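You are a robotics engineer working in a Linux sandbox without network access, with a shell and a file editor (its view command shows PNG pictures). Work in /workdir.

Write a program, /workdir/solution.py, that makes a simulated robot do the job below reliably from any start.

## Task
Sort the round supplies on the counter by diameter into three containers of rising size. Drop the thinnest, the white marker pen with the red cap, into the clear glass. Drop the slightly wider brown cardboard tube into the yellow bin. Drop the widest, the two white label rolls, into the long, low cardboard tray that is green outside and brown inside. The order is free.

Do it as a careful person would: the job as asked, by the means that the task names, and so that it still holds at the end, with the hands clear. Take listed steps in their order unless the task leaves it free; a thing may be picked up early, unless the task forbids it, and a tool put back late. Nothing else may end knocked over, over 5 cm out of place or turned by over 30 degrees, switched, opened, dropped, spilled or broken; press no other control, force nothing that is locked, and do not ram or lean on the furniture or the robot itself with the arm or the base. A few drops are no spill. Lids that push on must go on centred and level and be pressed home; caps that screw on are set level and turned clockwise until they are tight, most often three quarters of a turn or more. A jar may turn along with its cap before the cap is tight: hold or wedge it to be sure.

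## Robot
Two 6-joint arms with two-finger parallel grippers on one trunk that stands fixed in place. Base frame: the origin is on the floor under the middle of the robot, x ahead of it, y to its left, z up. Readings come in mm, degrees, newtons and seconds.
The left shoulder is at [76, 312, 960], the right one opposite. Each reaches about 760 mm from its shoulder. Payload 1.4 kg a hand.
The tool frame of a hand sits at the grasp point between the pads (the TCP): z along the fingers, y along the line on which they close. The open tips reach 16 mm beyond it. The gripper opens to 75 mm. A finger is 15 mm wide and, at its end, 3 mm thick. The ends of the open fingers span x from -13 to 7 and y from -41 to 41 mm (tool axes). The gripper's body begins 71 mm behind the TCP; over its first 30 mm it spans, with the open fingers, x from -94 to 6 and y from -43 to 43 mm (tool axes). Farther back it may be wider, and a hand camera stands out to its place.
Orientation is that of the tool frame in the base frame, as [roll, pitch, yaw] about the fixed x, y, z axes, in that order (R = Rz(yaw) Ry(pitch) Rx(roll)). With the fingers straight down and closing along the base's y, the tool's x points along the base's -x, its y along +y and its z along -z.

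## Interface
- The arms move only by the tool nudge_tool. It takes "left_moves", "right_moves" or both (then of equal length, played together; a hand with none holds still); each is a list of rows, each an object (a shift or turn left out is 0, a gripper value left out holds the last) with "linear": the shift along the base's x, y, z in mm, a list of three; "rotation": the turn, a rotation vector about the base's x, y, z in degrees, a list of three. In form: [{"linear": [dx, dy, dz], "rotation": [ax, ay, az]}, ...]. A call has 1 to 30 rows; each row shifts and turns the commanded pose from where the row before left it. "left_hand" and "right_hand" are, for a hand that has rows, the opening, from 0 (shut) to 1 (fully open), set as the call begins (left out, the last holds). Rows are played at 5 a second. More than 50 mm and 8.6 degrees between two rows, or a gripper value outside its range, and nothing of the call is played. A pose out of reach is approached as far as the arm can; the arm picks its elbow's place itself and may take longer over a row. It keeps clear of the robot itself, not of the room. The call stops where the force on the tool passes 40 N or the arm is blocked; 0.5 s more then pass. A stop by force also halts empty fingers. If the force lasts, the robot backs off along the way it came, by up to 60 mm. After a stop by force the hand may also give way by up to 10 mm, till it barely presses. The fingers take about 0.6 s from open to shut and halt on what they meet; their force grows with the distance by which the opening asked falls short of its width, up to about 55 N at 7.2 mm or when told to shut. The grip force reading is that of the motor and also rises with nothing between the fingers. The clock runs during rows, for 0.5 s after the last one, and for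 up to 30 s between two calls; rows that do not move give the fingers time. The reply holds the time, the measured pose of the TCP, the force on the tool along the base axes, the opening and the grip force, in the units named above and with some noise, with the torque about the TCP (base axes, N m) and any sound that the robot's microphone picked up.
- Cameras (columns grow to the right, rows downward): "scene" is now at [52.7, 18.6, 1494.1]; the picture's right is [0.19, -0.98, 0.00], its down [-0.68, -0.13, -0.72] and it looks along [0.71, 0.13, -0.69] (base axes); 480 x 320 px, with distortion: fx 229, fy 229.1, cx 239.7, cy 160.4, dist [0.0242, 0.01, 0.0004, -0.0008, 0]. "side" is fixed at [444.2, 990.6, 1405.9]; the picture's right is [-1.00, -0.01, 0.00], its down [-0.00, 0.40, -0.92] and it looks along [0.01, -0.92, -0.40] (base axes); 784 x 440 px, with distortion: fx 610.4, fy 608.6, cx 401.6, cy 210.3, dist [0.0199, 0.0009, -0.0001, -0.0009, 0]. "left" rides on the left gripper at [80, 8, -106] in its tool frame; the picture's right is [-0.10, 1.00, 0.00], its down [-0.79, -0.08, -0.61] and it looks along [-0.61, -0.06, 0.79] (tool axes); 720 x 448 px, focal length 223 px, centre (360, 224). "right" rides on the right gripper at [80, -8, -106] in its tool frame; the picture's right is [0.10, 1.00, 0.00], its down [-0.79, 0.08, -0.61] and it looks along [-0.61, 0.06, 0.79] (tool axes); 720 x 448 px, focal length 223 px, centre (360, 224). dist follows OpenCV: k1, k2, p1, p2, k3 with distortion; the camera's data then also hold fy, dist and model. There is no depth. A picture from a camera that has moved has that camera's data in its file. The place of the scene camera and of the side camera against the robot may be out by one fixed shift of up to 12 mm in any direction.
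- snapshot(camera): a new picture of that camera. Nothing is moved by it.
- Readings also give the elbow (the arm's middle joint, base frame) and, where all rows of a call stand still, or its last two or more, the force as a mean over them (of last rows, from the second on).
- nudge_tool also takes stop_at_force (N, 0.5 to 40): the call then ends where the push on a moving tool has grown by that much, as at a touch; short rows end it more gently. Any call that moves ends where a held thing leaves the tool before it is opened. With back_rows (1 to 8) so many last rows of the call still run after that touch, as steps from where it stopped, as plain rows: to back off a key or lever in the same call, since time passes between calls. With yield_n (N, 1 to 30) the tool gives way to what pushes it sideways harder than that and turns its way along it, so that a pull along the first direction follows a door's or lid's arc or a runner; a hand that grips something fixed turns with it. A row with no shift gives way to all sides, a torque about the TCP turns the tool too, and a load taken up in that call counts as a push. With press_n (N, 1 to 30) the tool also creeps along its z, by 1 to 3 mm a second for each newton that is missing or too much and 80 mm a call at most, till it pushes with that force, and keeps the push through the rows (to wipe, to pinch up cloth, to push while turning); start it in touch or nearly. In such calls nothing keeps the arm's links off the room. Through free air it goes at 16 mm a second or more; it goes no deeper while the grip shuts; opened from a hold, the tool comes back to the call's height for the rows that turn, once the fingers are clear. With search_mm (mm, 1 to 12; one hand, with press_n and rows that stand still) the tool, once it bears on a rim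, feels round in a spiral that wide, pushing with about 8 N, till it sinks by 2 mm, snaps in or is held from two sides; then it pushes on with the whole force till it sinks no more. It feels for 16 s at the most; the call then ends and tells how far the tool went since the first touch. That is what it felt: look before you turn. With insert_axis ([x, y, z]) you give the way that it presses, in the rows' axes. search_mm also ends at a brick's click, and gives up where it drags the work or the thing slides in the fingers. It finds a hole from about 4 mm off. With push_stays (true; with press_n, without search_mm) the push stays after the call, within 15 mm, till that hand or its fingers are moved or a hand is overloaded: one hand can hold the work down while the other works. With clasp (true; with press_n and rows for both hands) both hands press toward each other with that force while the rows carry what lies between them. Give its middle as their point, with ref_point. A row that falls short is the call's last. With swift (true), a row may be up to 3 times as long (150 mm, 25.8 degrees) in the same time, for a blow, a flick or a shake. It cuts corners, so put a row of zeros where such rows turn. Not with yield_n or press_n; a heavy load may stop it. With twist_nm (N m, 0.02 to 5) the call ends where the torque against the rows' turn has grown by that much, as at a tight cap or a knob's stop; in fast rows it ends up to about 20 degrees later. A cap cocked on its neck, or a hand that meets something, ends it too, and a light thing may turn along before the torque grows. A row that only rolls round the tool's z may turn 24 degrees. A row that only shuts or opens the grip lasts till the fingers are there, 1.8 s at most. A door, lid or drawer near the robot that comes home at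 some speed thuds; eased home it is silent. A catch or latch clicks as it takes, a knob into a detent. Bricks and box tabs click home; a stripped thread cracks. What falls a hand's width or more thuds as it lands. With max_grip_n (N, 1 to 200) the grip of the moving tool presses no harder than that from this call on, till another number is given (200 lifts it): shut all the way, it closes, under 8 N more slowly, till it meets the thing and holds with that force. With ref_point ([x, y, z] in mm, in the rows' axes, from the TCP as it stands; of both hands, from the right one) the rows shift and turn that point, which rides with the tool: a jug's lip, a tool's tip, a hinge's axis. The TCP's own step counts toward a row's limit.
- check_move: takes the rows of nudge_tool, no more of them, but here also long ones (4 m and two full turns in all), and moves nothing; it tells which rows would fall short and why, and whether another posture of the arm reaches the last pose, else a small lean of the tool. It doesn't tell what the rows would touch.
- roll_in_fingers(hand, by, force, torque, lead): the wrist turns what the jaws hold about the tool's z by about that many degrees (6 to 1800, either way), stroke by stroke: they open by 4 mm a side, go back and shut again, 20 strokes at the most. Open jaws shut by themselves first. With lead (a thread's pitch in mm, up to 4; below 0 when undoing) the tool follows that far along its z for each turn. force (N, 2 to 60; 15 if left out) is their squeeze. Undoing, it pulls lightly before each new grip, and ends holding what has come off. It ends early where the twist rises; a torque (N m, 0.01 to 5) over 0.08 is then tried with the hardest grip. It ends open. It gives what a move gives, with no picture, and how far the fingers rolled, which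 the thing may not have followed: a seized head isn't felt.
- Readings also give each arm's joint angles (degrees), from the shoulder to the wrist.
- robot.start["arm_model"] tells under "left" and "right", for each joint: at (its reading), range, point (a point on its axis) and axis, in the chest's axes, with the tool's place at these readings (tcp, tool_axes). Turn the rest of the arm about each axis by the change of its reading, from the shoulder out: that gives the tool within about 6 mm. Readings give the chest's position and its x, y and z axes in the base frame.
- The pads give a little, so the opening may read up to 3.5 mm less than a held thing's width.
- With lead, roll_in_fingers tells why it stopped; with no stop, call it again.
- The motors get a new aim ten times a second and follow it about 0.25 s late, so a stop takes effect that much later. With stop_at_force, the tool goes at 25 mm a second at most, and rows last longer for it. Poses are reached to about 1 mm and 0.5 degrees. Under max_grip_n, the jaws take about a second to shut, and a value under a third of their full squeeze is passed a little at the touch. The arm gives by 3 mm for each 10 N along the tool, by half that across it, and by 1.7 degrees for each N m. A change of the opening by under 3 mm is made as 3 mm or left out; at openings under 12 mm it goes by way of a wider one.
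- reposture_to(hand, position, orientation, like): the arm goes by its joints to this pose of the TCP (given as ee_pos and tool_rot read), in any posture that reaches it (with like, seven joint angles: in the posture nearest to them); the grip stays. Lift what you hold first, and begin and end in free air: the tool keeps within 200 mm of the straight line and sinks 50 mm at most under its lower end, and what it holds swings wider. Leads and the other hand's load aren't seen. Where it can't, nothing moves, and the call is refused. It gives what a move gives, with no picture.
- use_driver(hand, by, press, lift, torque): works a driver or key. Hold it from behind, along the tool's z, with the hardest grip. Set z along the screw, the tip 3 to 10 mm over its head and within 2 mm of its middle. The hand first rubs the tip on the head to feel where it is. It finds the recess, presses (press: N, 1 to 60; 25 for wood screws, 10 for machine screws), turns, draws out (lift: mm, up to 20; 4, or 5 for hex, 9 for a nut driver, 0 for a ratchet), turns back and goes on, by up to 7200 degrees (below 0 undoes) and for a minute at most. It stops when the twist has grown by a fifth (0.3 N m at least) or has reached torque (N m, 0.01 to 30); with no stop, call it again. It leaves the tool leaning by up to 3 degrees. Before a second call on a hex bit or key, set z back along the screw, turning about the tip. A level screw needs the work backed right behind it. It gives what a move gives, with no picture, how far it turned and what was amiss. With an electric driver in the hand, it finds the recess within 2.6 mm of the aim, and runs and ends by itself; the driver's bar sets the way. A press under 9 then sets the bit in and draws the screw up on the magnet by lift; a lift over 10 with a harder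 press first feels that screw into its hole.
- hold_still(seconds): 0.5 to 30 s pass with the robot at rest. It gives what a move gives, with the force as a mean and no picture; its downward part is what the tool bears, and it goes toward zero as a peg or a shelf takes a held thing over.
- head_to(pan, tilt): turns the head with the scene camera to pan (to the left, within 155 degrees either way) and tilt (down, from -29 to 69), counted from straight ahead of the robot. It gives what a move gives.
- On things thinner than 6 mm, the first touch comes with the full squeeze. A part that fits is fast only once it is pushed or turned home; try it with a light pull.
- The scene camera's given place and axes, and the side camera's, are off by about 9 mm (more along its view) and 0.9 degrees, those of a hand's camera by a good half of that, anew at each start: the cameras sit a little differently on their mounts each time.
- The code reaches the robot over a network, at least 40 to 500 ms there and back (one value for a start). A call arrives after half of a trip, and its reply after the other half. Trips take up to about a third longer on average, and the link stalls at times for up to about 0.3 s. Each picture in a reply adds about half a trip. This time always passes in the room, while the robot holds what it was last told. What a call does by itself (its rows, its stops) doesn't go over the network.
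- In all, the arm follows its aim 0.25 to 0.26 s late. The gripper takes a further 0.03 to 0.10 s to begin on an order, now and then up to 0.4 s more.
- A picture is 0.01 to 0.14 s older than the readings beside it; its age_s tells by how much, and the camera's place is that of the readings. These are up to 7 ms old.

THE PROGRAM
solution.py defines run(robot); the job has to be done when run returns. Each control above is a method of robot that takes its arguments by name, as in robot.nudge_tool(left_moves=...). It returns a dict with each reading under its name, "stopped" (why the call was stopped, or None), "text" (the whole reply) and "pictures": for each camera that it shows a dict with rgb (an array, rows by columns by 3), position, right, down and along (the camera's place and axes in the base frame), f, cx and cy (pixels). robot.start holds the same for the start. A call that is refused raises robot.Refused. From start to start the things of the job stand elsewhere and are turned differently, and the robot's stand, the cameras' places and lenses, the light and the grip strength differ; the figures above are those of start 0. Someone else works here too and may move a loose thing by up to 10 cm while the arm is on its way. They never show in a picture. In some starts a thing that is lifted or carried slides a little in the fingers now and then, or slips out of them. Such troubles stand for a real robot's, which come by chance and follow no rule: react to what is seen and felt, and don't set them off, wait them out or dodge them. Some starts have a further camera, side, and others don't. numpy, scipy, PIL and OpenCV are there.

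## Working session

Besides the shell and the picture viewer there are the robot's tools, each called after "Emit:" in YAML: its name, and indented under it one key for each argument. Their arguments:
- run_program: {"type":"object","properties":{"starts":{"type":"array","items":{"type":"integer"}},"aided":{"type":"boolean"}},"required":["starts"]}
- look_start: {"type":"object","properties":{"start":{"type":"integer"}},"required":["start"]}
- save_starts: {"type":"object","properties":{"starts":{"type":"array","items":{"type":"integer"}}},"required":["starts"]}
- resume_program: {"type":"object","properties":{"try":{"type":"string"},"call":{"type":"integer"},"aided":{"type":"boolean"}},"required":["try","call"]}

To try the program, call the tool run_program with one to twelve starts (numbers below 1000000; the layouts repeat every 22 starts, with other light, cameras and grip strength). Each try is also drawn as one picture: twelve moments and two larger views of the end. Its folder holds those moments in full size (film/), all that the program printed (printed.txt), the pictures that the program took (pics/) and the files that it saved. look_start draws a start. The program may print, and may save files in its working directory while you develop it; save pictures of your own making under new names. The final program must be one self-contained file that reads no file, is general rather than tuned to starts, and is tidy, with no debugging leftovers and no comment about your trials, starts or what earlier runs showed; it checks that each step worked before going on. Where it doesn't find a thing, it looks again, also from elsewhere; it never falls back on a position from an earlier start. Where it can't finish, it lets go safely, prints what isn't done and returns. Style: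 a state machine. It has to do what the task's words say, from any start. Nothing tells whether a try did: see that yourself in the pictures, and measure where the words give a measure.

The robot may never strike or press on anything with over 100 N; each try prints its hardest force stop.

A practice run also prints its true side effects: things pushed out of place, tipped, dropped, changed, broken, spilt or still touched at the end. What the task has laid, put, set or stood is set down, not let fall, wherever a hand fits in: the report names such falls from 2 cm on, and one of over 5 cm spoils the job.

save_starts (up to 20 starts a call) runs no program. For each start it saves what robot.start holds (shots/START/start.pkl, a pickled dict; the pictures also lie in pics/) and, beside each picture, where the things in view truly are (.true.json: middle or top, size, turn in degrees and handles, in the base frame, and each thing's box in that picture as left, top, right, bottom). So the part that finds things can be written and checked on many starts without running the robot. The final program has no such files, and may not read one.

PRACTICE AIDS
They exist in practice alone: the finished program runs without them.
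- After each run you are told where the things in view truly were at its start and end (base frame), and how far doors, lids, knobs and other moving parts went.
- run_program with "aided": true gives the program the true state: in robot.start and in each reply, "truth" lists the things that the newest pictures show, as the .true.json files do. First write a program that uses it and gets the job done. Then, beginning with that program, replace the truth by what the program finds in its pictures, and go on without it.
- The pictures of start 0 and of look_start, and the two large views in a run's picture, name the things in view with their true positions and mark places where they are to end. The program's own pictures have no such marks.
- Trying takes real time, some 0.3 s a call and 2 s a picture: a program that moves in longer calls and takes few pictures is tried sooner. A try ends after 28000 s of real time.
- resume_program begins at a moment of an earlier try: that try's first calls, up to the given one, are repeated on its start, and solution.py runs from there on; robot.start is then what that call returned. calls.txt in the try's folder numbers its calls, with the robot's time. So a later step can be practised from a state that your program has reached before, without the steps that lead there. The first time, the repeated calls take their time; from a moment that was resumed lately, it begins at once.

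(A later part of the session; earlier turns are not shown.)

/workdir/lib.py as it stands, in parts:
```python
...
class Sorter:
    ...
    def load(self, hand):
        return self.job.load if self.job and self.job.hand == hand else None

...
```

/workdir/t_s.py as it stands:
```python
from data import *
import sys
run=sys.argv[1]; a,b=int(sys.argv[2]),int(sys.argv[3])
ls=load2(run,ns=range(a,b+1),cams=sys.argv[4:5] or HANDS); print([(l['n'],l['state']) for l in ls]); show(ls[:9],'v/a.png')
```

Emit:
run_program:
  starts: [0,1,4,5,6,7,8,9]
  aided: true

```text
start 0: the program ran to its end; ended at 291 s after 168 calls; force stops 0; side effects: none; picture: runs/012_start0/film.png
truly, at the start (base frame, mm): marker pen middle [548.0, 331.0, 869.0], turned 165.0 degrees; water glass middle [640.0, 154.0, 906.0], turned -169.0 degrees; spent label core middle [437.0, 35.0, 887.0], turned 108.0 degrees; returns bin middle [640.0, -10.0, 902.0], turned -90.0 degrees; label roll middle [453.0, -154.0, 887.0], turned 60.0 degrees; lip balm tray top [605.0, -286.0, 862.0], turned -89.0 degrees; label roll middle [453.0, -44.0, 887.0], turned -15.0 degrees; lip balm tray middle [605.0, -286.0, 890.0], turned -89.0 degrees; cash box key middle [722.0, -480.0, 946.0], turned to 0.0 degrees (shut 0.0, open 90.0); top supply chest drawer middle [744.0, -370.0, 744.0], slid to 0.0 (shut 0.0, open 615.0); stock card middle [820.0, -280.0, 860.0], turned -90.0 degrees; mint lip balm middle [750.0, 655.0, 877.0], turned -85.0 degrees; lemon swirl lid middle [750.0, 540.0, 883.0], turned -90.0 degrees; cash box middle [790.0, -480.0, 897.0], turned -90.0 degrees; cash box lid middle [787.0, -480.0, 950.0], turned to -0.0 degrees (shut 0.0, open 105.0); mint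 swirl lid middle [750.0, 465.0, 883.0], turned -90.0 degrees
truly, at the end (base frame, mm): marker pen middle [640.0, 132.0, 938.0], turned 89.0 degrees; water glass middle [640.0, 154.0, 906.0], turned -169.0 degrees; spent label core middle [616.0, -14.0, 890.0], turned 129.0 degrees; returns bin middle [640.0, -10.0, 902.0], turned -90.0 degrees; label roll middle [607.0, -220.0, 890.0], turned 46.0 degrees; lip balm tray top [605.0, -286.0, 862.0], turned -89.0 degrees; label roll middle [612.0, -359.0, 890.0], turned -47.0 degrees; lip balm tray middle [605.0, -286.0, 890.0], turned -89.0 degrees; cash box key middle [722.0, -480.0, 946.0], turned to 0.0 degrees (shut 0.0, open 90.0); price checker switch middle [706.0, 338.0, 899.0], turned to 12.0 degrees (shut -12.0, open 12.0); void key middle [706.0, 260.0, 898.0], slid to -0.0 (shut 0.0, open 3.0); mint swirl lid middle [750.0, 465.0, 883.0], turned -90.0 degrees; mint lip balm tester middle [750.0, 465.0, 866.0], turned -90.0 degrees; lemon swirl lid middle [750.0, 540.0, 883.0], turned -90.0 degrees; cash box lid middle [787.0, -480.0, 950.0], turned to -0.0 degrees (shut 0.0, open 105.0); clear key middle [706.0, 200.0, 898.0], slid to -0.0 (shut 0.0, open 3.0)
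truly, parts that move: cash box key turns from 0 (shut) to 90 (open) degrees: 0 at the start, 0 to 0 on the way, 0 at the end; top supply chest drawer slides from 0 (shut) to 615 (open) mm: 0 at the start, 0 to 0 on the way, 0 at the end; cash box lid turns from 0 (shut) to 105 (open) degrees: -0 at the start, -0 to -0 on the way, -0 at the end; price checker switch turns from -12 (shut) to 12 (open) degrees: 12 at the start, 12 to 12 on the way, 12 at the end; clear key slides from 0 (shut) to 3 (open) mm: -0 at the start, -0 to -0 on the way, -0 at the end; void key slides from 0 (shut) to 3 (open) mm: -0 at the start, -0 to -0 on the way, -0 at the end; print key slides from 0 (shut) to 3 (open) mm: -0 at the start, -0 to -0 on the way, -0 at the end; right counter cupboard door turns from 0 (shut) to 108 (open) degrees: 0 at the start, 0 to 0 on the way, 0 at the end
A move was stopped: stopped in row 4 (left hand): the force on the tool changed by as much as was asked; the commanded pose now lies on the row's line, as far along as the tool got
A move was stopped: stopped in row 5 (left hand): the force on the tool changed by as much as was asked; the commanded pose now lies on the row's line, as far along as the tool got
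Done: all supplies are in their containers.

start 1: the program ran to its end; ended at 444 s after 262 calls; force stops 0; side effects: none; picture: runs/012_start1/film.png
truly, at the start (base frame, mm): marker pen middle [507.0, 261.0, 869.0], turned 88.0 degrees; water glass middle [652.0, 257.0, 906.0], turned 25.0 degrees; spent label core middle [491.0, 99.0, 887.0], turned 132.0 degrees; returns bin middle [690.0, -10.0, 902.0], turned -90.0 degrees; label roll middle [527.0, -257.0, 887.0], turned -22.0 degrees; lip balm tray top [660.0, -280.0, 862.0], turned -90.0 degrees; label roll middle [508.0, -86.0, 887.0], turned -54.0 degrees; lip balm tray middle [660.0, -280.0, 890.0], turned -90.0 degrees; cash box key middle [772.0, -480.0, 946.0], turned to 0.0 degrees (shut 0.0, open 90.0); top supply chest drawer middle [794.0, -370.0, 744.0], slid to 0.0 (shut 0.0, open 615.0)
truly, at the end (base frame, mm): marker pen middle [672.0, 259.0, 936.0], turned 178.0 degrees; water glass middle [652.0, 257.0, 906.0], turned 25.0 degrees; spent label core middle [691.0, -11.0, 890.0], turned 101.0 degrees; returns bin middle [690.0, -10.0, 902.0], turned -90.0 degrees; label roll middle [660.0, -349.0, 890.0], turned -26.0 degrees; lip balm tray top [660.0, -280.0, 862.0], turned -90.0 degrees; label roll middle [660.0, -211.0, 890.0], turned -79.0 degrees; lip balm tray middle [660.0, -280.0, 890.0], turned -90.0 degrees; cash box key middle [772.0, -480.0, 946.0], turned to 0.0 degrees (shut 0.0, open 90.0); price checker switch middle [756.0, 338.0, 899.0], turned to 12.0 degrees (shut -12.0, open 12.0)
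truly, parts that move: cash box key turns from 0 (shut) to 90 (open) degrees: 0 at the start, 0 to 0 on the way, 0 at the end; top supply chest drawer slides from 0 (shut) to 615 (open) mm: 0 at the start, 0 to 0 on the way, 0 at the end; clear key slides from 0 (shut) to 3 (open) mm: -0 at the start, -0 to -0 on the way, -0 at the end; void key slides from 0 (shut) to 3 (open) mm: -0 at the start, -0 to -0 on the way, -0 at the end; price checker switch turns from -12 (shut) to 12 (open) degrees: 12 at the start, 12 to 12 on the way, 12 at the end; print key slides from 0 (shut) to 3 (open) mm: -0 at the start, -0 to -0 on the way, -0 at the end; right counter cupboard door turns from 0 (shut) to 108 (open) degrees: 0 at the start, 0 to 0 on the way, 0 at the end; label printer lid turns from 0 (shut) to 110 (open) degrees: -0 at the start, -0 to -0 on the way, -0 at the end
A move was stopped: stopped in row 3 (right hand): the force on the tool changed by as much as was asked; the commanded pose now lies on the row's line, as far along as the tool got
A move was stopped: stopped in row 2 (right hand): the force on the tool changed by as much as was asked; the commanded pose now lies on the row's line, as far along as the tool got
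A move was stopped: stopped in row 13 (left hand): the held thing left the tool; the commanded pose is now the measured one
Done: all supplies are in their containers.

start 4: the program ran to its end; ended at 350 s after 223 calls; force stops 0; side effects: none; picture: runs/012_start4/film.png
truly, at the start (base frame, mm): marker pen middle [588.0, 249.0, 869.0], turned 172.0 degrees; water glass middle [630.0, 146.0, 906.0], turned 163.0 degrees; spent label core middle [466.0, 98.0, 887.0], turned 35.0 degrees; returns bin middle [640.0, -10.0, 902.0], turned -90.0 degrees; label roll middle [460.0, -205.0, 887.0], turned -48.0 degrees; lip balm tray top [610.0, -280.0, 862.0], turned -90.0 degrees; label roll middle [490.0, -48.0, 887.0], turned 11.0 degrees; lip balm tray middle [610.0, -280.0, 890.0], turned -90.0 degrees; price checker switch middle [706.0, 338.0, 899.0], turned to 12.0 degrees (shut -12.0, open 12.0); void key middle [706.0, 260.0, 898.0], slid to -0.0 (shut 0.0, open 3.0); clear key middle [706.0, 200.0, 898.0], slid to -0.0 (shut 0.0, open 3.0); cash box key middle [722.0, -480.0, 946.0], turned to 0.0 degrees (shut 0.0, open 90.0); top supply chest drawer middle [744.0, -370.0, 744.0], slid to 0.0 (shut 0.0, open 615.0); mint swirl lid middle [750.0, 465.0, 883.0], turned -90.0 degrees; mint lip balm tester middle [750.0, 465.0, 866.0], turned -90.0 degrees; left counter cupboard door middle [479.0, 349.0, 491.0], turned to 0.0 degrees (shut 0.0, open 108.0)
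truly, at the end (base frame, mm): marker pen middle [614.0, 159.0, 936.0], turned 144.0 degrees; water glass middle [630.0, 146.0, 906.0], turned 163.0 degrees; spent label core middle [620.0, -13.0, 890.0], turned 41.0 degrees; returns bin middle [640.0, -10.0, 902.0], turned -90.0 degrees; label roll middle [612.0, -352.0, 890.0], turned -60.0 degrees; lip balm tray top [610.0, -280.0, 862.0], turned -90.0 degrees; label roll middle [611.0, -212.0, 890.0], turned -7.0 degrees; lip balm tray middle [610.0, -280.0, 890.0], turned -90.0 degrees; cash box key middle [722.0, -480.0, 946.0], turned to 0.0 degrees (shut 0.0, open 90.0); price checker switch middle [706.0, 338.0, 899.0], turned to 12.0 degrees (shut -12.0, open 12.0); void key middle [706.0, 260.0, 898.0], slid to -0.0 (shut 0.0, open 3.0); mint swirl lid middle [750.0, 465.0, 883.0], turned -90.0 degrees; mint lip balm tester middle [750.0, 465.0, 866.0], turned -90.0 degrees; cash box lid middle [787.0, -480.0, 950.0], turned to -0.0 degrees (shut 0.0, open 105.0); lemon swirl lid middle [750.0, 540.0, 883.0], turned -90.0 degrees; clear key middle [706.0, 200.0, 898.0], slid to -0.0 (shut 0.0, open 3.0)
truly, parts that move: price checker switch turns from -12 (shut) to 12 (open) degrees: 12 at the start, 12 to 12 on the way, 12 at the end; void key slides from 0 (shut) to 3 (open) mm: -0 at the start, -0 to -0 on the way, -0 at the end; clear key slides from 0 (shut) to 3 (open) mm: -0 at the start, -0 to -0 on the way, -0 at the end; cash box key turns from 0 (shut) to 90 (open) degrees: 0 at the start, 0 to 0 on the way, 0 at the end; top supply chest drawer slides from 0 (shut) to 615 (open) mm: 0 at the start, 0 to 0 on the way, 0 at the end; left counter cupboard door turns from 0 (shut) to 108 (open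) degrees: 0 at the start, 0 to 0 on the way, 0 at the end; cash box lid turns from 0 (shut) to 105 (open) degrees: -0 at the start, -0 to -0 on the way, -0 at the end; print key slides from 0 (shut) to 3 (open) mm: -0 at the start, -0 to -0 on the way, -0 at the end
A move was stopped: stopped in row 4 (left hand): the force on the tool changed by as much as was asked; the commanded pose now lies on the row's line, as far along as the tool got
A move was stopped: stopped in row 5 (left hand): the force on the tool changed by as much as was asked; the commanded pose now lies on the row's line, as far along as the tool got
A move was stopped: stopped in row 3 (left hand): the force on the tool changed by as much as was asked; the commanded pose now lies on the row's line, as far along as the tool got
A move was stopped: stopped in row 3 (left hand): the force on the tool changed by as much as was asked; the commanded pose now lies on the row's line, as far along as the tool got
A move was stopped: stopped in row 3 (left hand): the force on the tool changed by as much as was asked; the commanded pose now lies on the row's line, as far along as the tool got
A move was stopped: stopped in row 5 (left hand): the force on the tool changed by as much as was asked; the commanded pose now lies on the row's line, as far along as the tool got
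A move was stopped: stopped in row 4 (left hand): the force on the tool changed by as much as was asked; the commanded pose now lies on the row's line, as far along as the tool got
Done: all supplies are in their containers.

start 5: the program ran to its end; ended at 234 s after 134 calls; force stops 0; side effects: none; picture: runs/012_start5/film.png
truly, at the start (base frame, mm): marker pen middle [510.0, 356.0, 869.0], turned -126.0 degrees; water glass middle [548.0, 224.0, 906.0], turned 175.0 degrees; spent label core middle [433.0, 19.0, 887.0], turned 168.0 degrees; returns bin middle [590.0, 40.0, 902.0], turned -90.0 degrees; label roll middle [409.0, -212.0, 887.0], turned -102.0 degrees; lip balm tray top [560.0, -230.0, 862.0], turned -90.0 degrees; label roll middle [416.0, -85.0, 887.0], turned 168.0 degrees; lip balm tray middle [560.0, -230.0, 890.0], turned -90.0 degrees; top supply chest drawer middle [694.0, -320.0, 744.0], slid to 0.0 (shut 0.0, open 615.0); price checker switch middle [656.0, 388.0, 899.0], turned to 12.0 degrees (shut -12.0, open 12.0); cash box middle [740.0, -430.0, 897.0], turned -90.0 degrees; cash box lid middle [737.0, -430.0, 950.0], turned to -0.0 degrees (shut 0.0, open 105.0); mint swirl lid middle [700.0, 515.0, 883.0], turned -90.0 degrees; mint lip balm tester middle [700.0, 515.0, 866.0], turned -90.0 degrees; lemon swirl lid middle [700.0, 590.0, 883.0], turned -90.0 degrees; lemon lip balm tester middle [700.0, 590.0, 866.0], turned -90.0 degrees
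truly, at the end (base frame, mm): marker pen middle [552.0, 203.0, 938.0], turned 96.0 degrees; water glass middle [548.0, 224.0, 906.0], turned 175.0 degrees; spent label core middle [567.0, 38.0, 890.0], turned -168.0 degrees; returns bin middle [590.0, 40.0, 902.0], turned -90.0 degrees; label roll middle [562.0, -164.0, 890.0], turned -109.0 degrees; lip balm tray top [560.0, -230.0, 862.0], turned -90.0 degrees; label roll middle [564.0, -298.0, 890.0], turned 145.0 degrees; cash box key middle [672.0, -430.0, 946.0], turned to 0.0 degrees (shut 0.0, open 90.0); price checker switch middle [656.0, 388.0, 899.0], turned to 12.0 degrees (shut -12.0, open 12.0); lip balm tray middle [560.0, -230.0, 890.0], turned -90.0 degrees; void key middle [656.0, 310.0, 898.0], slid to -0.0 (shut 0.0, open 3.0); clear key middle [656.0, 250.0, 898.0], slid to -0.0 (shut 0.0, open 3.0); cash box lid middle [737.0, -430.0, 950.0], turned to -0.0 degrees (shut 0.0, open 105.0); mint swirl lid middle [700.0, 515.0, 883.0], turned -90.0 degrees; mint lip balm tester middle [700.0, 515.0, 866.0], turned -90.0 degrees; cash box middle [740.0, -430.0, 897.0], turned -90.0 degrees
truly, parts that move: top supply chest drawer slides from 0 (shut) to 615 (open) mm: 0 at the start, 0 to 0 on the way, 0 at the end; price checker switch turns from -12 (shut) to 12 (open) degrees: 12 at the start, 12 to 12 on the way, 12 at the end; cash box lid turns from 0 (shut) to 105 (open) degrees: -0 at the start, -0 to -0 on the way, -0 at the end; clear key slides from 0 (shut) to 3 (open) mm: -0 at the start, -0 to -0 on the way, -0 at the end; void key slides from 0 (shut) to 3 (open) mm: -0 at the start, -0 to -0 on the way, -0 at the end; print key slides from 0 (shut) to 3 (open) mm: -0 at the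 start, -0 to -0 on the way, -0 at the end; cash box key turns from 0 (shut) to 90 (open) degrees: 0 at the start, 0 to 0 on the way, 0 at the end; label printer lid turns from 0 (shut) to 110 (open) degrees: -0 at the start, -0 to -0 on the way, -0 at the end
A move was stopped: stopped in row 3 (left hand): the force on the tool changed by as much as was asked; the commanded pose now lies on the row's line, as far along as the tool got
Done: all supplies are in their containers.

start 6: the program ran to its end; ended at 267 s after 145 calls; force stops 0; side effects: none; picture: runs/012_start6/film.png
truly, at the start (base frame, mm): marker pen middle [474.0, 215.0, 869.0], turned -68.0 degrees; water glass middle [580.0, 205.0, 906.0], turned -175.0 degrees; spent label core middle [499.0, -15.0, 887.0], turned -94.0 degrees; returns bin middle [619.0, -1.0, 902.0], turned 177.0 degrees; label roll middle [445.0, -245.0, 887.0], turned 84.0 degrees; lip balm tray top [610.0, -280.0, 862.0], turned -90.0 degrees; label roll middle [461.0, -115.0, 887.0], turned 43.0 degrees; price checker switch middle [706.0, 338.0, 899.0], turned to 12.0 degrees (shut -12.0, open 12.0); void key middle [706.0, 260.0, 898.0], slid to -0.0 (shut 0.0, open 3.0); lip balm tray middle [610.0, -280.0, 890.0], turned -90.0 degrees; clear key middle [706.0, 200.0, 898.0], slid to -0.0 (shut 0.0, open 3.0); mint swirl lid middle [750.0, 465.0, 883.0], turned -90.0 degrees; mint lip balm tester middle [750.0, 465.0, 866.0], turned -90.0 degrees; left counter cupboard door middle [479.0, 349.0, 491.0], turned to 0.0 degrees (shut 0.0, open 108.0); lemon swirl lid middle [750.0, 540.0, 883.0], turned -90.0 degrees; lemon lip balm tester middle [750.0, 540.0, 866.0], turned -90.0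 degrees
truly, at the end (base frame, mm): marker pen middle [574.0, 205.0, 940.0], turned 13.0 degrees; water glass middle [580.0, 205.0, 906.0], turned -175.0 degrees; spent label core middle [617.0, -4.0, 890.0], turned -105.0 degrees; returns bin middle [619.0, -1.0, 902.0], turned 177.0 degrees; label roll middle [611.0, -210.0, 890.0], turned 78.0 degrees; lip balm tray top [610.0, -280.0, 862.0], turned -90.0 degrees; label roll middle [614.0, -348.0, 890.0], turned 24.0 degrees; lip balm tray middle [610.0, -280.0, 890.0], turned -90.0 degrees; cash box key middle [722.0, -480.0, 946.0], turned to 0.0 degrees (shut 0.0, open 90.0); price checker switch middle [706.0, 338.0, 899.0], turned to 12.0 degrees (shut -12.0, open 12.0); void key middle [706.0, 260.0, 898.0], slid to -0.0 (shut 0.0, open 3.0); mint swirl lid middle [750.0, 465.0, 883.0], turned -90.0 degrees; mint lip balm tester middle [750.0, 465.0, 866.0], turned -90.0 degrees; lemon swirl lid middle [750.0, 540.0, 883.0], turned -90.0 degrees; cash box lid middle [787.0, -480.0, 950.0], turned to -0.0 degrees (shut 0.0, open 105.0); clear key middle [706.0, 200.0, 898.0], slid to -0.0 (shut 0.0, open 3.0)
truly, parts that move: price checker switch turns from -12 (shut) to 12 (open) degrees: 12 at the start, 12 to 12 on the way, 12 at the end; void key slides from 0 (shut) to 3 (open) mm: -0 at the start, -0 to -0 on the way, -0 at the end; clear key slides from 0 (shut) to 3 (open) mm: -0 at the start, -0 to -0 on the way, -0 at the end; left counter cupboard door turns from 0 (shut) to 108 (open) degrees: 0 at the start, 0 to 0 on the way, 0 at the end; cash box key turns from 0 (shut) to 90 (open) degrees: 0 at the start, 0 to 0 on the way, 0 at the end; print key slides from 0 (shut) to 3 (open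) mm: -0 at the start, -0 to -0 on the way, -0 at the end; cash box lid turns from 0 (shut) to 105 (open) degrees: -0 at the start, -0 to -0 on the way, -0 at the end; label printer lid turns from 0 (shut) to 110 (open) degrees: -0 at the start, -0 to -0 on the way, -0 at the end
A move was stopped: stopped in row 7 (left hand): the held thing left the tool; the commanded pose is now the measured one
Done: all supplies are in their containers.

start 7: the program ran to its end; ended at 275 s after 148 calls; force stops 0; side effects: none; picture: runs/012_start7/film.png
truly, at the start (base frame, mm): marker pen middle [405.0, 196.0, 869.0], turned 129.0 degrees; water glass middle [592.0, 205.0, 906.0], turned -172.0 degrees; spent label core middle [491.0, 105.0, 887.0], turned 147.0 degrees; returns bin middle [590.0, -60.0, 902.0], turned -90.0 degrees; label roll middle [418.0, -257.0, 887.0], turned -107.0 degrees; lip balm tray top [560.0, -330.0, 862.0], turned -90.0 degrees; label roll middle [420.0, -73.0, 887.0], turned 114.0 degrees; lip balm tray middle [560.0, -330.0, 890.0], turned -90.0 degrees; price checker switch middle [656.0, 288.0, 899.0], turned to 12.0 degrees (shut -12.0, open 12.0); void key middle [656.0, 210.0, 898.0], slid to -0.0 (shut 0.0, open 3.0); clear key middle [656.0, 150.0, 898.0], slid to -0.0 (shut 0.0, open 3.0); mint swirl lid middle [700.0, 415.0, 883.0], turned -90.0 degrees; lemon swirl lid middle [700.0, 490.0, 883.0], turned -90.0 degrees; lemon lip balm tester middle [700.0, 490.0, 866.0], turned -90.0 degrees; left counter cupboard door middle [429.0, 299.0, 491.0], turned to 0.0 degrees (shut 0.0, open 108.0); mint lip balm middle [700.0, 605.0, 877.0], turned -85.0 degrees
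truly, at the end (base frame, mm): marker pen middle [592.0, 203.0, 939.0], turned 14.0 degrees; water glass middle [592.0, 205.0, 906.0], turned -172.0 degrees; spent label core middle [565.0, -58.0, 890.0], turned 99.0 degrees; returns bin middle [590.0, -60.0, 902.0], turned -90.0 degrees; label roll middle [562.0, -263.0, 890.0], turned -119.0 degrees; lip balm tray top [560.0, -330.0, 862.0], turned -90.0 degrees; label roll middle [562.0, -400.0, 890.0], turned 78.0 degrees; lip balm tray middle [560.0, -330.0, 890.0], turned -90.0 degrees; cash box key middle [672.0, -530.0, 946.0], turned to 0.0 degrees (shut 0.0, open 90.0); price checker switch middle [656.0, 288.0, 899.0], turned to 12.0 degrees (shut -12.0, open 12.0); mint swirl lid middle [700.0, 415.0, 883.0], turned -90.0 degrees; lemon swirl lid middle [700.0, 490.0, 883.0], turned -90.0 degrees; mint lip balm tester middle [700.0, 415.0, 866.0], turned -90.0 degrees; lemon lip balm tester middle [700.0, 490.0, 866.0], turned -90.0 degrees; void key middle [656.0, 210.0, 898.0], slid to -0.0 (shut 0.0, open 3.0); cash box lid middle [737.0, -530.0, 950.0], turned to -0.0 degrees (shut 0.0, open 105.0)
truly, parts that move: price checker switch turns from -12 (shut) to 12 (open) degrees: 12 at the start, 12 to 12 on the way, 12 at the end; void key slides from 0 (shut) to 3 (open) mm: -0 at the start, -0 to -0 on the way, -0 at the end; clear key slides from 0 (shut) to 3 (open) mm: -0 at the start, -0 to -0 on the way, -0 at the end; left counter cupboard door turns from 0 (shut) to 108 (open) degrees: 0 at the start, 0 to 0 on the way, 0 at the end; cash box key turns from 0 (shut) to 90 (open) degrees: 0 at the start, 0 to 0 on the way, 0 at the end; print key slides from 0 (shut) to 3 (open) mm: -0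 at the start, -0 to -0 on the way, -0 at the end; label printer lid turns from 0 (shut) to 110 (open) degrees: -0 at the start, -0 to -0 on the way, -0 at the end; top supply chest drawer slides from 0 (shut) to 615 (open) mm: 0 at the start, 0 to 0 on the way, 0 at the end
A move was stopped: stopped in row 2 (right hand): the force on the tool changed by as much as was asked; the commanded pose now lies on the row's line, as far along as the tool got
A move was stopped: stopped in row 2 (right hand): the force on the tool changed by as much as was asked; the commanded pose now lies on the row's line, as far along as the tool got
Done: all supplies are in their containers.

start 8: the program ran to its end; ended at 366 s after 220 calls; force stops 0; side effects: none; picture: runs/012_start8/film.png
truly, at the start (base frame, mm): marker pen middle [467.0, 289.0, 869.0], turned -116.0 degrees; water glass middle [629.0, 99.0, 906.0], turned -76.0 degrees; spent label core middle [484.0, 15.0, 887.0], turned 154.0 degrees; returns bin middle [640.0, -60.0, 902.0], turned -90.0 degrees; label roll middle [470.0, -299.0, 887.0], turned -143.0 degrees; lip balm tray top [610.0, -330.0, 862.0], turned -90.0 degrees; label roll middle [454.0, -57.0, 887.0], turned 3.0 degrees; lip balm tray middle [610.0, -330.0, 890.0], turned -90.0 degrees; top supply chest drawer middle [744.0, -420.0, 744.0], slid to 0.0 (shut 0.0, open 615.0); mint lip balm middle [750.0, 605.0, 877.0], turned -85.0 degrees; lemon swirl lid middle [750.0, 490.0, 883.0], turned -90.0 degrees; lemon lip balm tester middle [750.0, 490.0, 866.0], turned -90.0 degrees; cash box key middle [722.0, -530.0, 946.0], turned to 0.0 degrees (shut 0.0, open 90.0); mint swirl lid middle [750.0, 415.0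, 883.0], turned -90.0 degrees; price checker switch middle [706.0, 288.0, 899.0], turned to 12.0 degrees (shut -12.0, open 12.0); stock card middle [820.0, -330.0, 860.0], turned -90.0 degrees
truly, at the end (base frame, mm): marker pen middle [632.0, 96.0, 940.0], turned 48.0 degrees; water glass middle [629.0, 99.0, 906.0], turned -76.0 degrees; spent label core middle [614.0, -66.0, 890.0], turned 116.0 degrees; returns bin middle [640.0, -60.0, 902.0], turned -90.0 degrees; label roll middle [615.0, -262.0, 890.0], turned -148.0 degrees; lip balm tray top [610.0, -330.0, 862.0], turned -90.0 degrees; label roll middle [613.0, -401.0, 890.0], turned -32.0 degrees; lip balm tray middle [610.0, -330.0, 890.0], turned -90.0 degrees; cash box key middle [722.0, -530.0, 946.0], turned to 0.0 degrees (shut 0.0, open 90.0); price checker switch middle [706.0, 288.0, 899.0], turned to 12.0 degrees (shut -12.0, open 12.0); mint swirl lid middle [750.0, 415.0, 883.0], turned -90.0 degrees; lemon swirl lid middle [750.0, 490.0, 883.0], turned -90.0 degrees; mint lip balm tester middle [750.0, 415.0, 866.0], turned -90.0 degrees; void key middle [706.0, 210.0, 898.0], slid to -0.0 (shut 0.0, open 3.0); lemon lip balm tester middle [750.0, 490.0, 866.0], turned -90.0 degrees
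truly, parts that move: top supply chest drawer slides from 0 (shut) to 615 (open) mm: 0 at the start, 0 to 0 on the way, 0 at the end; cash box key turns from 0 (shut) to 90 (open) degrees: 0 at the start, 0 to 0 on the way, 0 at the end; price checker switch turns from -12 (shut) to 12 (open) degrees: 12 at the start, 12 to 12 on the way, 12 at the end; void key slides from 0 (shut) to 3 (open) mm: -0 at the start, -0 to -0 on the way, -0 at the end; clear key slides from 0 (shut) to 3 (open) mm: -0 at the start, -0 to -0 on the way, -0 at the end; print key slides from 0 (shut) to 3 (open) mm: -0 at the start, -0 to -0 on the way, -0 at the end; label printer lid turns from 0 (shut) to 110 (open) degrees: -0 at the start, -0 to -0 on the way, -0 at the end; right counter cupboard door turns from 0 (shut) to 108 (open) degrees: 0 at the start, 0 to 0 on the way, 0 at the end
A move was stopped: stopped in row 5 (right hand): the force on the tool changed by as much as was asked; the commanded pose now lies on the row's line, as far along as the tool got
A move was stopped: stopped in row 2 (right hand): the force on the tool changed by as much as was asked; the commanded pose now lies on the row's line, as far along as the tool got
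A move was stopped: stopped in row 6 (right hand): the force on the tool changed by as much as was asked; the commanded pose now lies on the row's line, as far along as the tool got
A move was stopped: stopped in row 7 (right hand): the force on the tool changed by as much as was asked; the commanded pose now lies on the row's line, as far along as the tool got
A move was stopped: stopped in row 4 (right hand): the force on the tool changed by as much as was asked; the commanded pose now lies on the row's line, as far along as the tool got
A move was stopped: stopped in row 4 (right hand): the force on the tool changed by as much as was asked; the commanded pose now lies on the row's line, as far along as the tool got
A move was stopped: stopped in row 9 (right hand): the force on the tool changed by as much as was asked; the commanded pose now lies on the row's line, as far along as the tool got
A move was stopped: stopped in row 2 (left hand): the force on the tool changed by as much as was asked; the commanded pose now lies on the row's line, as far along as the tool got
Done: all supplies are in their containers.

start 9: the program ran to its end; ended at 325 s after 172 calls; force stops 0; side effects: none; picture: runs/012_start9/film.png
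truly, at the start (base frame, mm): marker pen middle [523.0, 358.0, 869.0], turned -119.0 degrees; water glass middle [571.0, 187.0, 906.0], turned -172.0 degrees; spent label core middle [496.0, 116.0, 887.0], turned 150.0 degrees; returns bin middle [640.0, -10.0, 902.0], turned -90.0 degrees; label roll middle [455.0, -194.0, 887.0], turned 159.0 degrees; lip balm tray top [604.0, -316.0, 862.0], turned 93.0 degrees; label roll middle [464.0, -32.0, 887.0], turned -130.0 degrees; lip balm tray middle [604.0, -316.0, 890.0], turned 93.0 degrees; cash box key middle [722.0, -480.0, 946.0], turned to 0.0 degrees (shut 0.0, open 90.0); top supply chest drawer middle [744.0, -370.0, 744.0], slid to 0.0 (shut 0.0, open 615.0); stock card middle [820.0, -280.0, 860.0], turned -90.0 degrees; mint lip balm middle [750.0, 655.0, 877.0], turned -85.0 degrees; lemon swirl lid middle [750.0, 540.0, 883.0], turned -90.0 degrees; price checker switch middle [706.0, 338.0, 899.0], turned to 12.0 degrees (shut -12.0, open 12.0); mint swirl lid middle [750.0, 465.0, 883.0], turned -90.0 degrees; cash box middle [790.0, -480.0, 897.0], turned -90.0 degrees
truly, at the end (base frame, mm): marker pen middle [570.0, 186.0, 940.0], turned 84.0 degrees; water glass middle [571.0, 187.0, 906.0], turned -172.0 degrees; spent label core middle [617.0, -9.0, 890.0], turned 133.0 degrees; returns bin middle [640.0, -10.0, 902.0], turned -90.0 degrees; label roll middle [611.0, -389.0, 890.0], turned 142.0 degrees; lip balm tray top [604.0, -316.0, 862.0], turned 93.0 degrees; label roll middle [602.0, -248.0, 890.0], turned -166.0 degrees; lip balm tray middle [604.0, -316.0, 890.0], turned 93.0 degrees; cash box key middle [722.0, -480.0, 946.0], turned to 0.0 degrees (shut 0.0, open 90.0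); price checker switch middle [706.0, 338.0, 899.0], turned to 12.0 degrees (shut -12.0, open 12.0); void key middle [706.0, 260.0, 898.0], slid to -0.0 (shut 0.0, open 3.0); mint swirl lid middle [750.0, 465.0, 883.0], turned -90.0 degrees; mint lip balm tester middle [750.0, 465.0, 866.0], turned -90.0 degrees; cash box lid middle [787.0, -480.0, 950.0], turned to -0.0 degrees (shut 0.0, open 105.0); clear key middle [706.0, 200.0, 898.0], slid to -0.0 (shut 0.0, open 3.0); lemon swirl lid middle [750.0, 540.0, 883.0], turned -90.0 degrees
truly, parts that move: cash box key turns from 0 (shut) to 90 (open) degrees: 0 at the start, 0 to 0 on the way, 0 at the end; top supply chest drawer slides from 0 (shut) to 615 (open) mm: 0 at the start, 0 to 0 on the way, 0 at the end; price checker switch turns from -12 (shut) to 12 (open) degrees: 12 at the start, 12 to 12 on the way, 12 at the end; cash box lid turns from 0 (shut) to 105 (open) degrees: -0 at the start, -0 to -0 on the way, -0 at the end; clear key slides from 0 (shut) to 3 (open) mm: -0 at the start, -0 to -0 on the way, -0 at the end; void key slides from 0 (shut) to 3 (open) mm: -0 at the start, -0 to -0 on the way, -0 at the end; print key slides from 0 (shut) to 3 (open) mm: -0 at the start, -0 to -0 on the way, -0 at the end; label printer lid turns from 0 (shut) to 110 (open) degrees: -0 at the start, -0 to -0 on the way, -0 at the end
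A move was stopped: stopped in row 6 (right hand): the force on the tool changed by as much as was asked; the commanded pose now lies on the row's line, as far along as the tool got
Done: all supplies are in their containers.
```

```bash
cd /workdir
python3 rep.py 012 | cut -c1-420 | sed 's/| A move.*//'; grep -h -B2 STOPPED runs/012_*/out.txt | grep -v -- '^--' | grep STOPPED | cut -c1-120
```

```text
012_start0 282s SURVEY CHOOSE APPROACH AIM GRIP LIFT CARRY ALIGN LOWER CARRY ALIGN LOWER CARRY ALIGN LOWER RELEASE VERIFY SURVEY CHOOSE APPROACH AIM CHOOSE APPROACH AIM GRIP LIFT CARRY ALIGN LOWER RELEASE VERIFY ok ok SURVEY CHOOSE FINISH 
     track tube 0.84 bin 0.70 roll 0.68 tray 0.60 marker 0.70 glass 0.62 | min glass 0.40 | missing []
012_start1 438s SURVEY CHOOSE APPROACH AIM GRIP LIFT CARRY ALIGN CARRY PUT_BACK LET_GO SURVEY CHOOSE APPROACH AIM GRIP LIFT CARRY ALIGN CARRY PUT_BACK LET_GO SURVEY CHOOSE APPROACH AIM GRIP LIFT CARRY ALIGN LOWER CARRY PUT_BACK LET_GO SURVEY CHOOSE APPROACH AIM GRIP LIFT CARRY ALIGN CARRY ALIGN CARRY ALIGN LOWER RELEASE VERIFY SURVEY CHOOSE APPROACH AIM GRIP LIFT CARRY ALIGN LOWER CARRY ALIGN LOWER RELEASE VERIFY ok 
     track tube 0.90 bin 0.37 roll 0.66 tray 0.45 marker 0.75 glass 0.67 | min glass 0.45 | missing []
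012_start4 344s SURVEY CHOOSE APPROACH AIM GRIP LIFT CARRY ALIGN LOWER CARRY ALIGN LOWER CARRY ALIGN LOWER CARRY ALIGN LOWER CARRY ALIGN LOWER CARRY ALIGN LOWER CARRY PUT_BACK LET_GO SURVEY CHOOSE APPROACH AIM GRIP LIFT CARRY ALIGN LOWER CARRY ALIGN LOWER RELEASE VERIFY ok ok ok SURVEY CHOOSE FINISH 
     track tube 0.82 bin 0.59 roll 0.68 tray 0.51 marker 0.65 glass 0.56 | min glass 0.43 marker* 0.51 | missing ["['marker']"]
012_start5 228s SURVEY CHOOSE APPROACH AIM GRIP LIFT CARRY ALIGN LOWER CARRY ALIGN LOWER RELEASE VERIFY ok ok ok SURVEY CHOOSE FINISH 
     track tube 0.80 bin 0.42 roll 0.70 tray 0.53 marker 0.71 glass 0.67 | min roll 0.52 glass 0.51 marker* 0.47 | missing []
012_start6 260s ok ok ok SURVEY CHOOSE APPROACH AIM GRIP LIFT LET_GO ok SURVEY CHOOSE FINISH 
     track tube 0.71 bin 0.78 roll 0.68 tray 0.58 marker 0.79 glass 0.67 | min roll 0.54 glass 0.45 | missing []
012_start7 268s SURVEY CHOOSE APPROACH AIM GRIP LIFT CARRY ALIGN LOWER CARRY ALIGN LOWER RELEASE VERIFY SURVEY CHOOSE APPROACH AIM GRIP LIFT CARRY ALIGN LOWER CARRY ALIGN LOWER RELEASE VERIFY ok ok SURVEY CHOOSE FINISH 
     track tube 0.89 bin 0.58 roll 0.72 tray 0.62 marker 0.70 glass 0.48 | min roll 0.54 glass 0.41 | missing []
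012_start8 360s SURVEY CHOOSE APPROACH AIM GRIP LIFT CARRY ALIGN LOWER CARRY ALIGN LOWER CARRY ALIGN LOWER CARRY ALIGN LOWER CARRY ALIGN LOWER CARRY ALIGN LOWER CARRY PUT_BACK LET_GO ok ok ok SURVEY CHOOSE APPROACH AIM GRIP LIFT CARRY ALIGN LOWER CARRY ALIGN LOWER RELEASE VERIFY SURVEY CHOOSE FINISH 
     track tube 0.60 bin 0.63 roll 0.61 tray 0.60 marker 0.80 glass 0.59 | min roll 0.52 glass 0.42 marker* 0.54 | missing []
012_start9 318s SURVEY CHOOSE APPROACH AIM GRIP LET_GO SURVEY CHOOSE APPROACH AIM GRIP LIFT CARRY ALIGN LOWER CARRY ALIGN LOWER CARRY ALIGN LOWER RELEASE VERIFY ok ok ok SURVEY CHOOSE FINISH 
     track tube 0.88 bin 0.61 roll 0.67 tray 0.59 marker 0.81 glass 0.67 | min glass 0.51 marker* 0.54 | missing []
     move 98mm 0deg left [-34.3   6.2  63.6] 0.7 F [-2.9, 2.2, -1.8] STOPPED
     move 98mm 0deg left [-27.3   4.8  41.7] 0.5 F [-3.3, 2.9, -2.1] STOPPED
     move 97mm 0deg left [-44.    2.9  65. ] 1.1 F [6.3, 4.7, 1.1] STOPPED
     move 69mm 0deg left [-4.4  0.  62.4] 1.5 F [-4.6, 0.6, -2.6] STOPPED
     move 191mm 143deg left [ -55.3  -50.4 -113.4] 79.1 F [0.2, 0.0, 0.0] STOPPED
     move 100mm 0deg left [-38.7   8.4  55. ] 1.0 F [2.0, -1.2, 0.7] STOPPED
     move 99mm 0deg left [-27.2   5.4  47.3] 0.9 F [4.6, -4.3, 0.1] STOPPED
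     move 99mm 0deg left [-46.   10.8  79.8] 0.5 F [1.2, -1.2, -0.4] STOPPED
     move 97mm 0deg left [-40.8   8.4  71.3] 0.4 F [-0.6, 0.8, -0.4] STOPPED
     move 98mm 1deg left [-41.7   9.5  74.8] 0.7 F [4.2, -3.7, 2.4] STOPPED
     move 99mm 0deg left [-28.9   4.4  47.7] 0.8 F [5.5, -3.2, 1.1] STOPPED
     move 99mm 0deg left [-34.    6.   55.9] 0.5 F [-4.7, 3.1, -1.7] STOPPED
     move 99mm 1deg left [ 2.4  0.9 63.7] 1.6 F [5.8, -3.1, 1.9] STOPPED
     move 69mm 0deg left [ -5.5  -1.1 -11.6] 2.0 F [-1.1, -0.7, -0.9] STOPPED
     move 99mm 0deg left [ 0.8 -0.4 73.4] 0.8 F [6.7, 3.7, 2.5] STOPPED
     move 72mm 1deg left [-1.8 -1.2 45.6] 1.5 F [-8.5, -0.9, -5.6] STOPPED
     move 115mm 0deg left [-33.1 -13.1  57.4] 0.7 F [2.4, 1.1, 0.9] STOPPED
     move 116mm 0deg left [-51.  -20.3 101.3] 1.2 F [2.2, 0.8, 1.5] STOPPED
     move 116mm 0deg left [-23.3 -10.6  43.6] 0.1 F [-4.4, -2.9, -2.4] STOPPED
     move 116mm 0deg left [-16.5  -6.1  36.2] 0.7 F [3.5, 2.3, 0.9] STOPPED
     move 114mm 0deg left [-42.8 -17.9  79. ] 0.3 F [0.4, 0.1, 0.4] STOPPED
     move 113mm 0deg left [-39.5 -15.   73.4] 0.3 F [0.7, -0.2, -1.1] STOPPED
     move 114mm 0deg left [-4.4 -4.2  4.4] 0.7 F [1.7, 0.8, 0.2] STOPPED
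     move 109mm 1deg left [-0.2  1.1 97.9] 0.3 F [7.6, -3.6, 2.2] STOPPED
     move 116mm 1deg left [-27.8 -11.6  52.2] 0.8 F [5.0, 1.8, 1.4] STOPPED
```

```bash
cd /workdir; sed -n 1,75p runs/012_start1/out.txt | grep -v 'move [0-9]mm' | cut -c1-170; python3 - <<'E'
import pickle,numpy as np
log=pickle.load(open('/workdir/runs/012_start4/log.pkl','rb'))['log']
k=0
for i,e in enumerate(log):
    if e['stopped'] and k<3:
        k+=1; print(e['n'],e['time']-log[i-1].get('time',log[i-2].get('time',0)),e['left_wrist_force'],e['left_ee_pos'],e['left_joint angles'],[np.round(r['linear'],1).tolist() for r in e['kw']['left_moves']]); print(e['text'][:260])
E
```

```text
0 RAISE
2 CALIBRATE
     [(array([1.6, 1.1, 2.2]), array([-2.6, -0.1,  2.8])), (array([-3.1,  0.3,  2.1]), array([ 0.3,  3.6, -6.4]))]
9 SURVEY
     tube 0.86 [ 3.5  0.2 -1.6] | roll 0.80 [ 2.2  1.5 -0.2] | tray 0.76 [3.1 1.5] | roll 0.76 [ 2.9  0.6 -1.6] | bin 0.67 [3.4 1. ] | marker 0.63 [-1.1  0.7  0.8] | glas
15 CHOOSE
     tube right [494.5  99.2 885.4] cost 5.4 tilt 55 cpu 0.4
15 APPROACH
     move 342mm 55deg left [-0.1 -3.2  7.8] 1.2 F [1.2, -0.1, 1.5] 
26 AIM
     track tube hid 0.00 ('0.90', 'moved 6.8', 'err', '[-0.1  3.2  3.4]')
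26 GRIP
     move 69mm 0deg left [-0.5  0.9 10.2] 0.5 F [0.3, -0.7, 1.8] 
     move 10mm 1deg left [-0.5 -0.3 -1.1] 0.4 F [0.0, 1.2, 2.0] 
     gap 24.3 tcp [491.4 102.  897.1]
38 LIFT
     move 71mm 1deg left [ -3.1  -3.4 -20.2] 2.0 F [0.1, 0.3, -2.2] 
40 CARRY
     load 0.70 d=3.3 [5.4 0.  4.9] ang -122 err [2.3 1.2 3.8] gap 24.3
     move 213mm 66deg left [-1.3  4.  17.9] 1.5 F [1.3, 2.2, 2.5] 
44 ALIGN
     load 0.69 d=5.7 [5.3 0.3 3.7] ang -127 err [ 2.5 -1.5  3.1] gap 24.3
     track bin hid 0.34 ('0.37', 'moved 5.5', 'err', '[5.5 0.4]')
44 CARRY
     load 0.79 d=9.4 [6.3 0.1 1.1] ang -135 err [-0.2 -1.   3.3] gap 24.3
44 PUT_BACK
     move 208mm 64deg left [  4.2  -4.3 -14.7] 1.9 F [4.9, 4.0, 0.8] 
     move 56mm 2deg left [ 1.   1.1 18.6] 1.5 F [0.5, -0.5, 2.0] 
     move 19mm 2deg left [-0.4  1.2 -1.8] 0.7 F [-3.5, -2.7, 0.8] 
53 LET_GO
     move 72mm 0deg left [ -2.2  -3.  -21.7] 2.0 F [0.4, -0.2, -3.4] 
56 SURVEY
     tube 0.87 [ 1.7 -1.8  0.4] | roll 0.78 [ 2.8 -0.6 -0.6] | tray 0.75 [ 4.7 -3.3] | roll 0.74 [ 1.7 -1.  -0.1] | bin 0.68 [ 4.  -2.3] | marker 0.65 [-1.1 -1.5  0.7] | 
64 CHOOSE
     tube right [492.7  98.2 887.4] cost 5.2 tilt 55 cpu 0.5
64 APPROACH
     move 344mm 55deg left [ 0.3 -4.9  3. ] 0.8 F [-3.5, -3.2, -0.7] 
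75 AIM
     track tube hid 0.00 ('0.90', 'moved 6.4', 'err', '[-0.5  3.5  3.3]')
75 GRIP
     move 70mm 0deg left [2.5 3.7 5.1] 0.3 F [0.3, -0.2, 1.4] 
     gap 24.6 tcp [489.6 101.9 894.3]
88 LIFT
     move 76mm 1deg left [  0.1  -2.7 -18.9] 1.8 F [0.2, 0.4, -2.0] 
90 CARRY
     load 0.62 d=1.8 [1.5 0.3 4.9] ang -125 err [1.6 1.1 3.1] gap 24.6
     move 216mm 49deg left [-0.9  2.  22.3] 2.2 F [-6.4, -2.8, -0.4] 
93 ALIGN
     load 0.65 d=13.9 [3.4 0.  0.9] ang -136 err [-1.4 -0.7  1.6] gap 24.6
     track bin hid 0.28 ('0.49', 'moved 4.9', 'err', '[ 1.9 -0.2]')
93 CARRY
     load 0.65 d=0.4 [ 3.6 -0.   0.8] ang -136 err [-1.7 -0.7  1.5] gap 24.6
93 PUT_BACK
     move 216mm 48deg left [  4.6  -4.3 -15.9] 2.0 F [3.7, 3.8, 0.0] 
     move 54mm 2deg left [-1.3  1.5 16. ] 1.7 F [0.8, -0.7, 2.0] 
     move 16mm 2deg left [-1.5  0.7 -1.7] 0.3 F [-1.6, -2.5, -0.2] 
102 LET_GO
     move 72mm 0deg left [  0.2  -0.8 -19. ] 1.8 F [0.1, 0.1, -2.9] 
105 SURVEY
     tube 0.87 [ 3.2 -1.6 -1.2] | roll 0.78 [ 2.4 -0.6 -0.2] | roll 0.75 [ 3.  -1.4 -2.1] | tray 0.75 [ 5.  -3.2] | bin 0.67 [ 4.2 -2.3] | marker 0.66 [-2.5 -1.3  3. ] | 
114 CHOOSE
     tube right [494.2 102.4 885.8] cost 5.3 tilt 55 cpu 0.5
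114 APPROACH
     move 345mm 56deg left [ 0.4 -4.6  6.7] 1.0 F [-1.4, -1.6, 0.4] 
32 2.299999999999997 [0.2, 0.0, 0.0] [583.0, -9.2, 972.7] [34.0, 48.3, 0.0, 47.9, 38.1, 105.8, 13.2] [[2.7, -0.6, -4.8], [5.5, -1.3, -9.5], [8.2, -1.9, -14.3], [8.2, -1.9, -14.3], [8.2, -1.9, -14.3], [8.2, -1.9, -14.3], [5.5, -1.3, -9.5], [2.7, -0.6, -4.8], [0.0, 0.0, 0.0], [0.0, 0.0, 0.0]]
time: 50.8
left_ee_pos: [583.0, -9.2, 972.7]
left_tool_rot: [178.1, 47.7, 165.1]
left_wrist_force: [0.2, 0.0, 0.0]
left_torque: [-0.03, -0.01, -0.03]
left_finger_gap: 24.4
left_grip_force: 10.8
left_joint angles: [34.0, 48.3, 0.0, 47.9, 38.1, 105.8, 13.2]
left
41 3.5 [4.5, -2.4, 1.0] [594.1, -11.2, 966.0] [33.4, 49.7, 0.0, 47.8, 35.2, 105.1, 13.1] [[2.7, -0.7, -4.8], [5.5, -1.3, -9.5], [8.2, -2.0, -14.3], [8.2, -2.0, -14.3], [8.2, -2.0, -14.3], [8.2, -2.0, -14.3], [5.5, -1.3, -9.5], [2.7, -0.7, -4.8], [0.0, 0.0, 0.0], [0.0, 0.0, 0.0]]
time: 61.9
left_ee_pos: [594.1, -11.2, 966.0]
left_tool_rot: [179.6, 49.1, 166.2]
left_wrist_force: [4.5, -2.4, 1.0]
left_torque: [-0.03, 0.04, 0.06]
left_finger_gap: 24.4
left_grip_force: 11.1
left_joint angles: [33.4, 49.7, 0.0, 47.8, 35.2, 105.1, 13.1]
left
50 1.8999999999999915 [3.7, -2.4, 0.9] [575.6, -5.8, 998.3] [34.0, 45.0, 0.0, 48.6, 39.6, 105.5, 13.0] [[2.8, -0.7, -4.7], [5.5, -1.4, -9.4], [8.3, -2.2, -14.0], [8.3, -2.2, -14.0], [8.3, -2.2, -14.0], [8.3, -2.2, -14.0], [5.5, -1.4, -9.4], [2.8, -0.7, -4.7], [0.0, 0.0, 0.0], [0.0, 0.0, 0.0]]
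time: 71.6
left_ee_pos: [575.6, -5.8, 998.3]
left_tool_rot: [178.8, 48.8, 165.2]
left_wrist_force: [3.7, -2.4, 0.9]
left_torque: [0.02, 0.03, 0.01]
left_finger_gap: 24.4
left_grip_force: 11.1
left_joint angles: [34.0, 45.0, 0.0, 48.6, 39.6, 105.5, 13.0]
left_e
```

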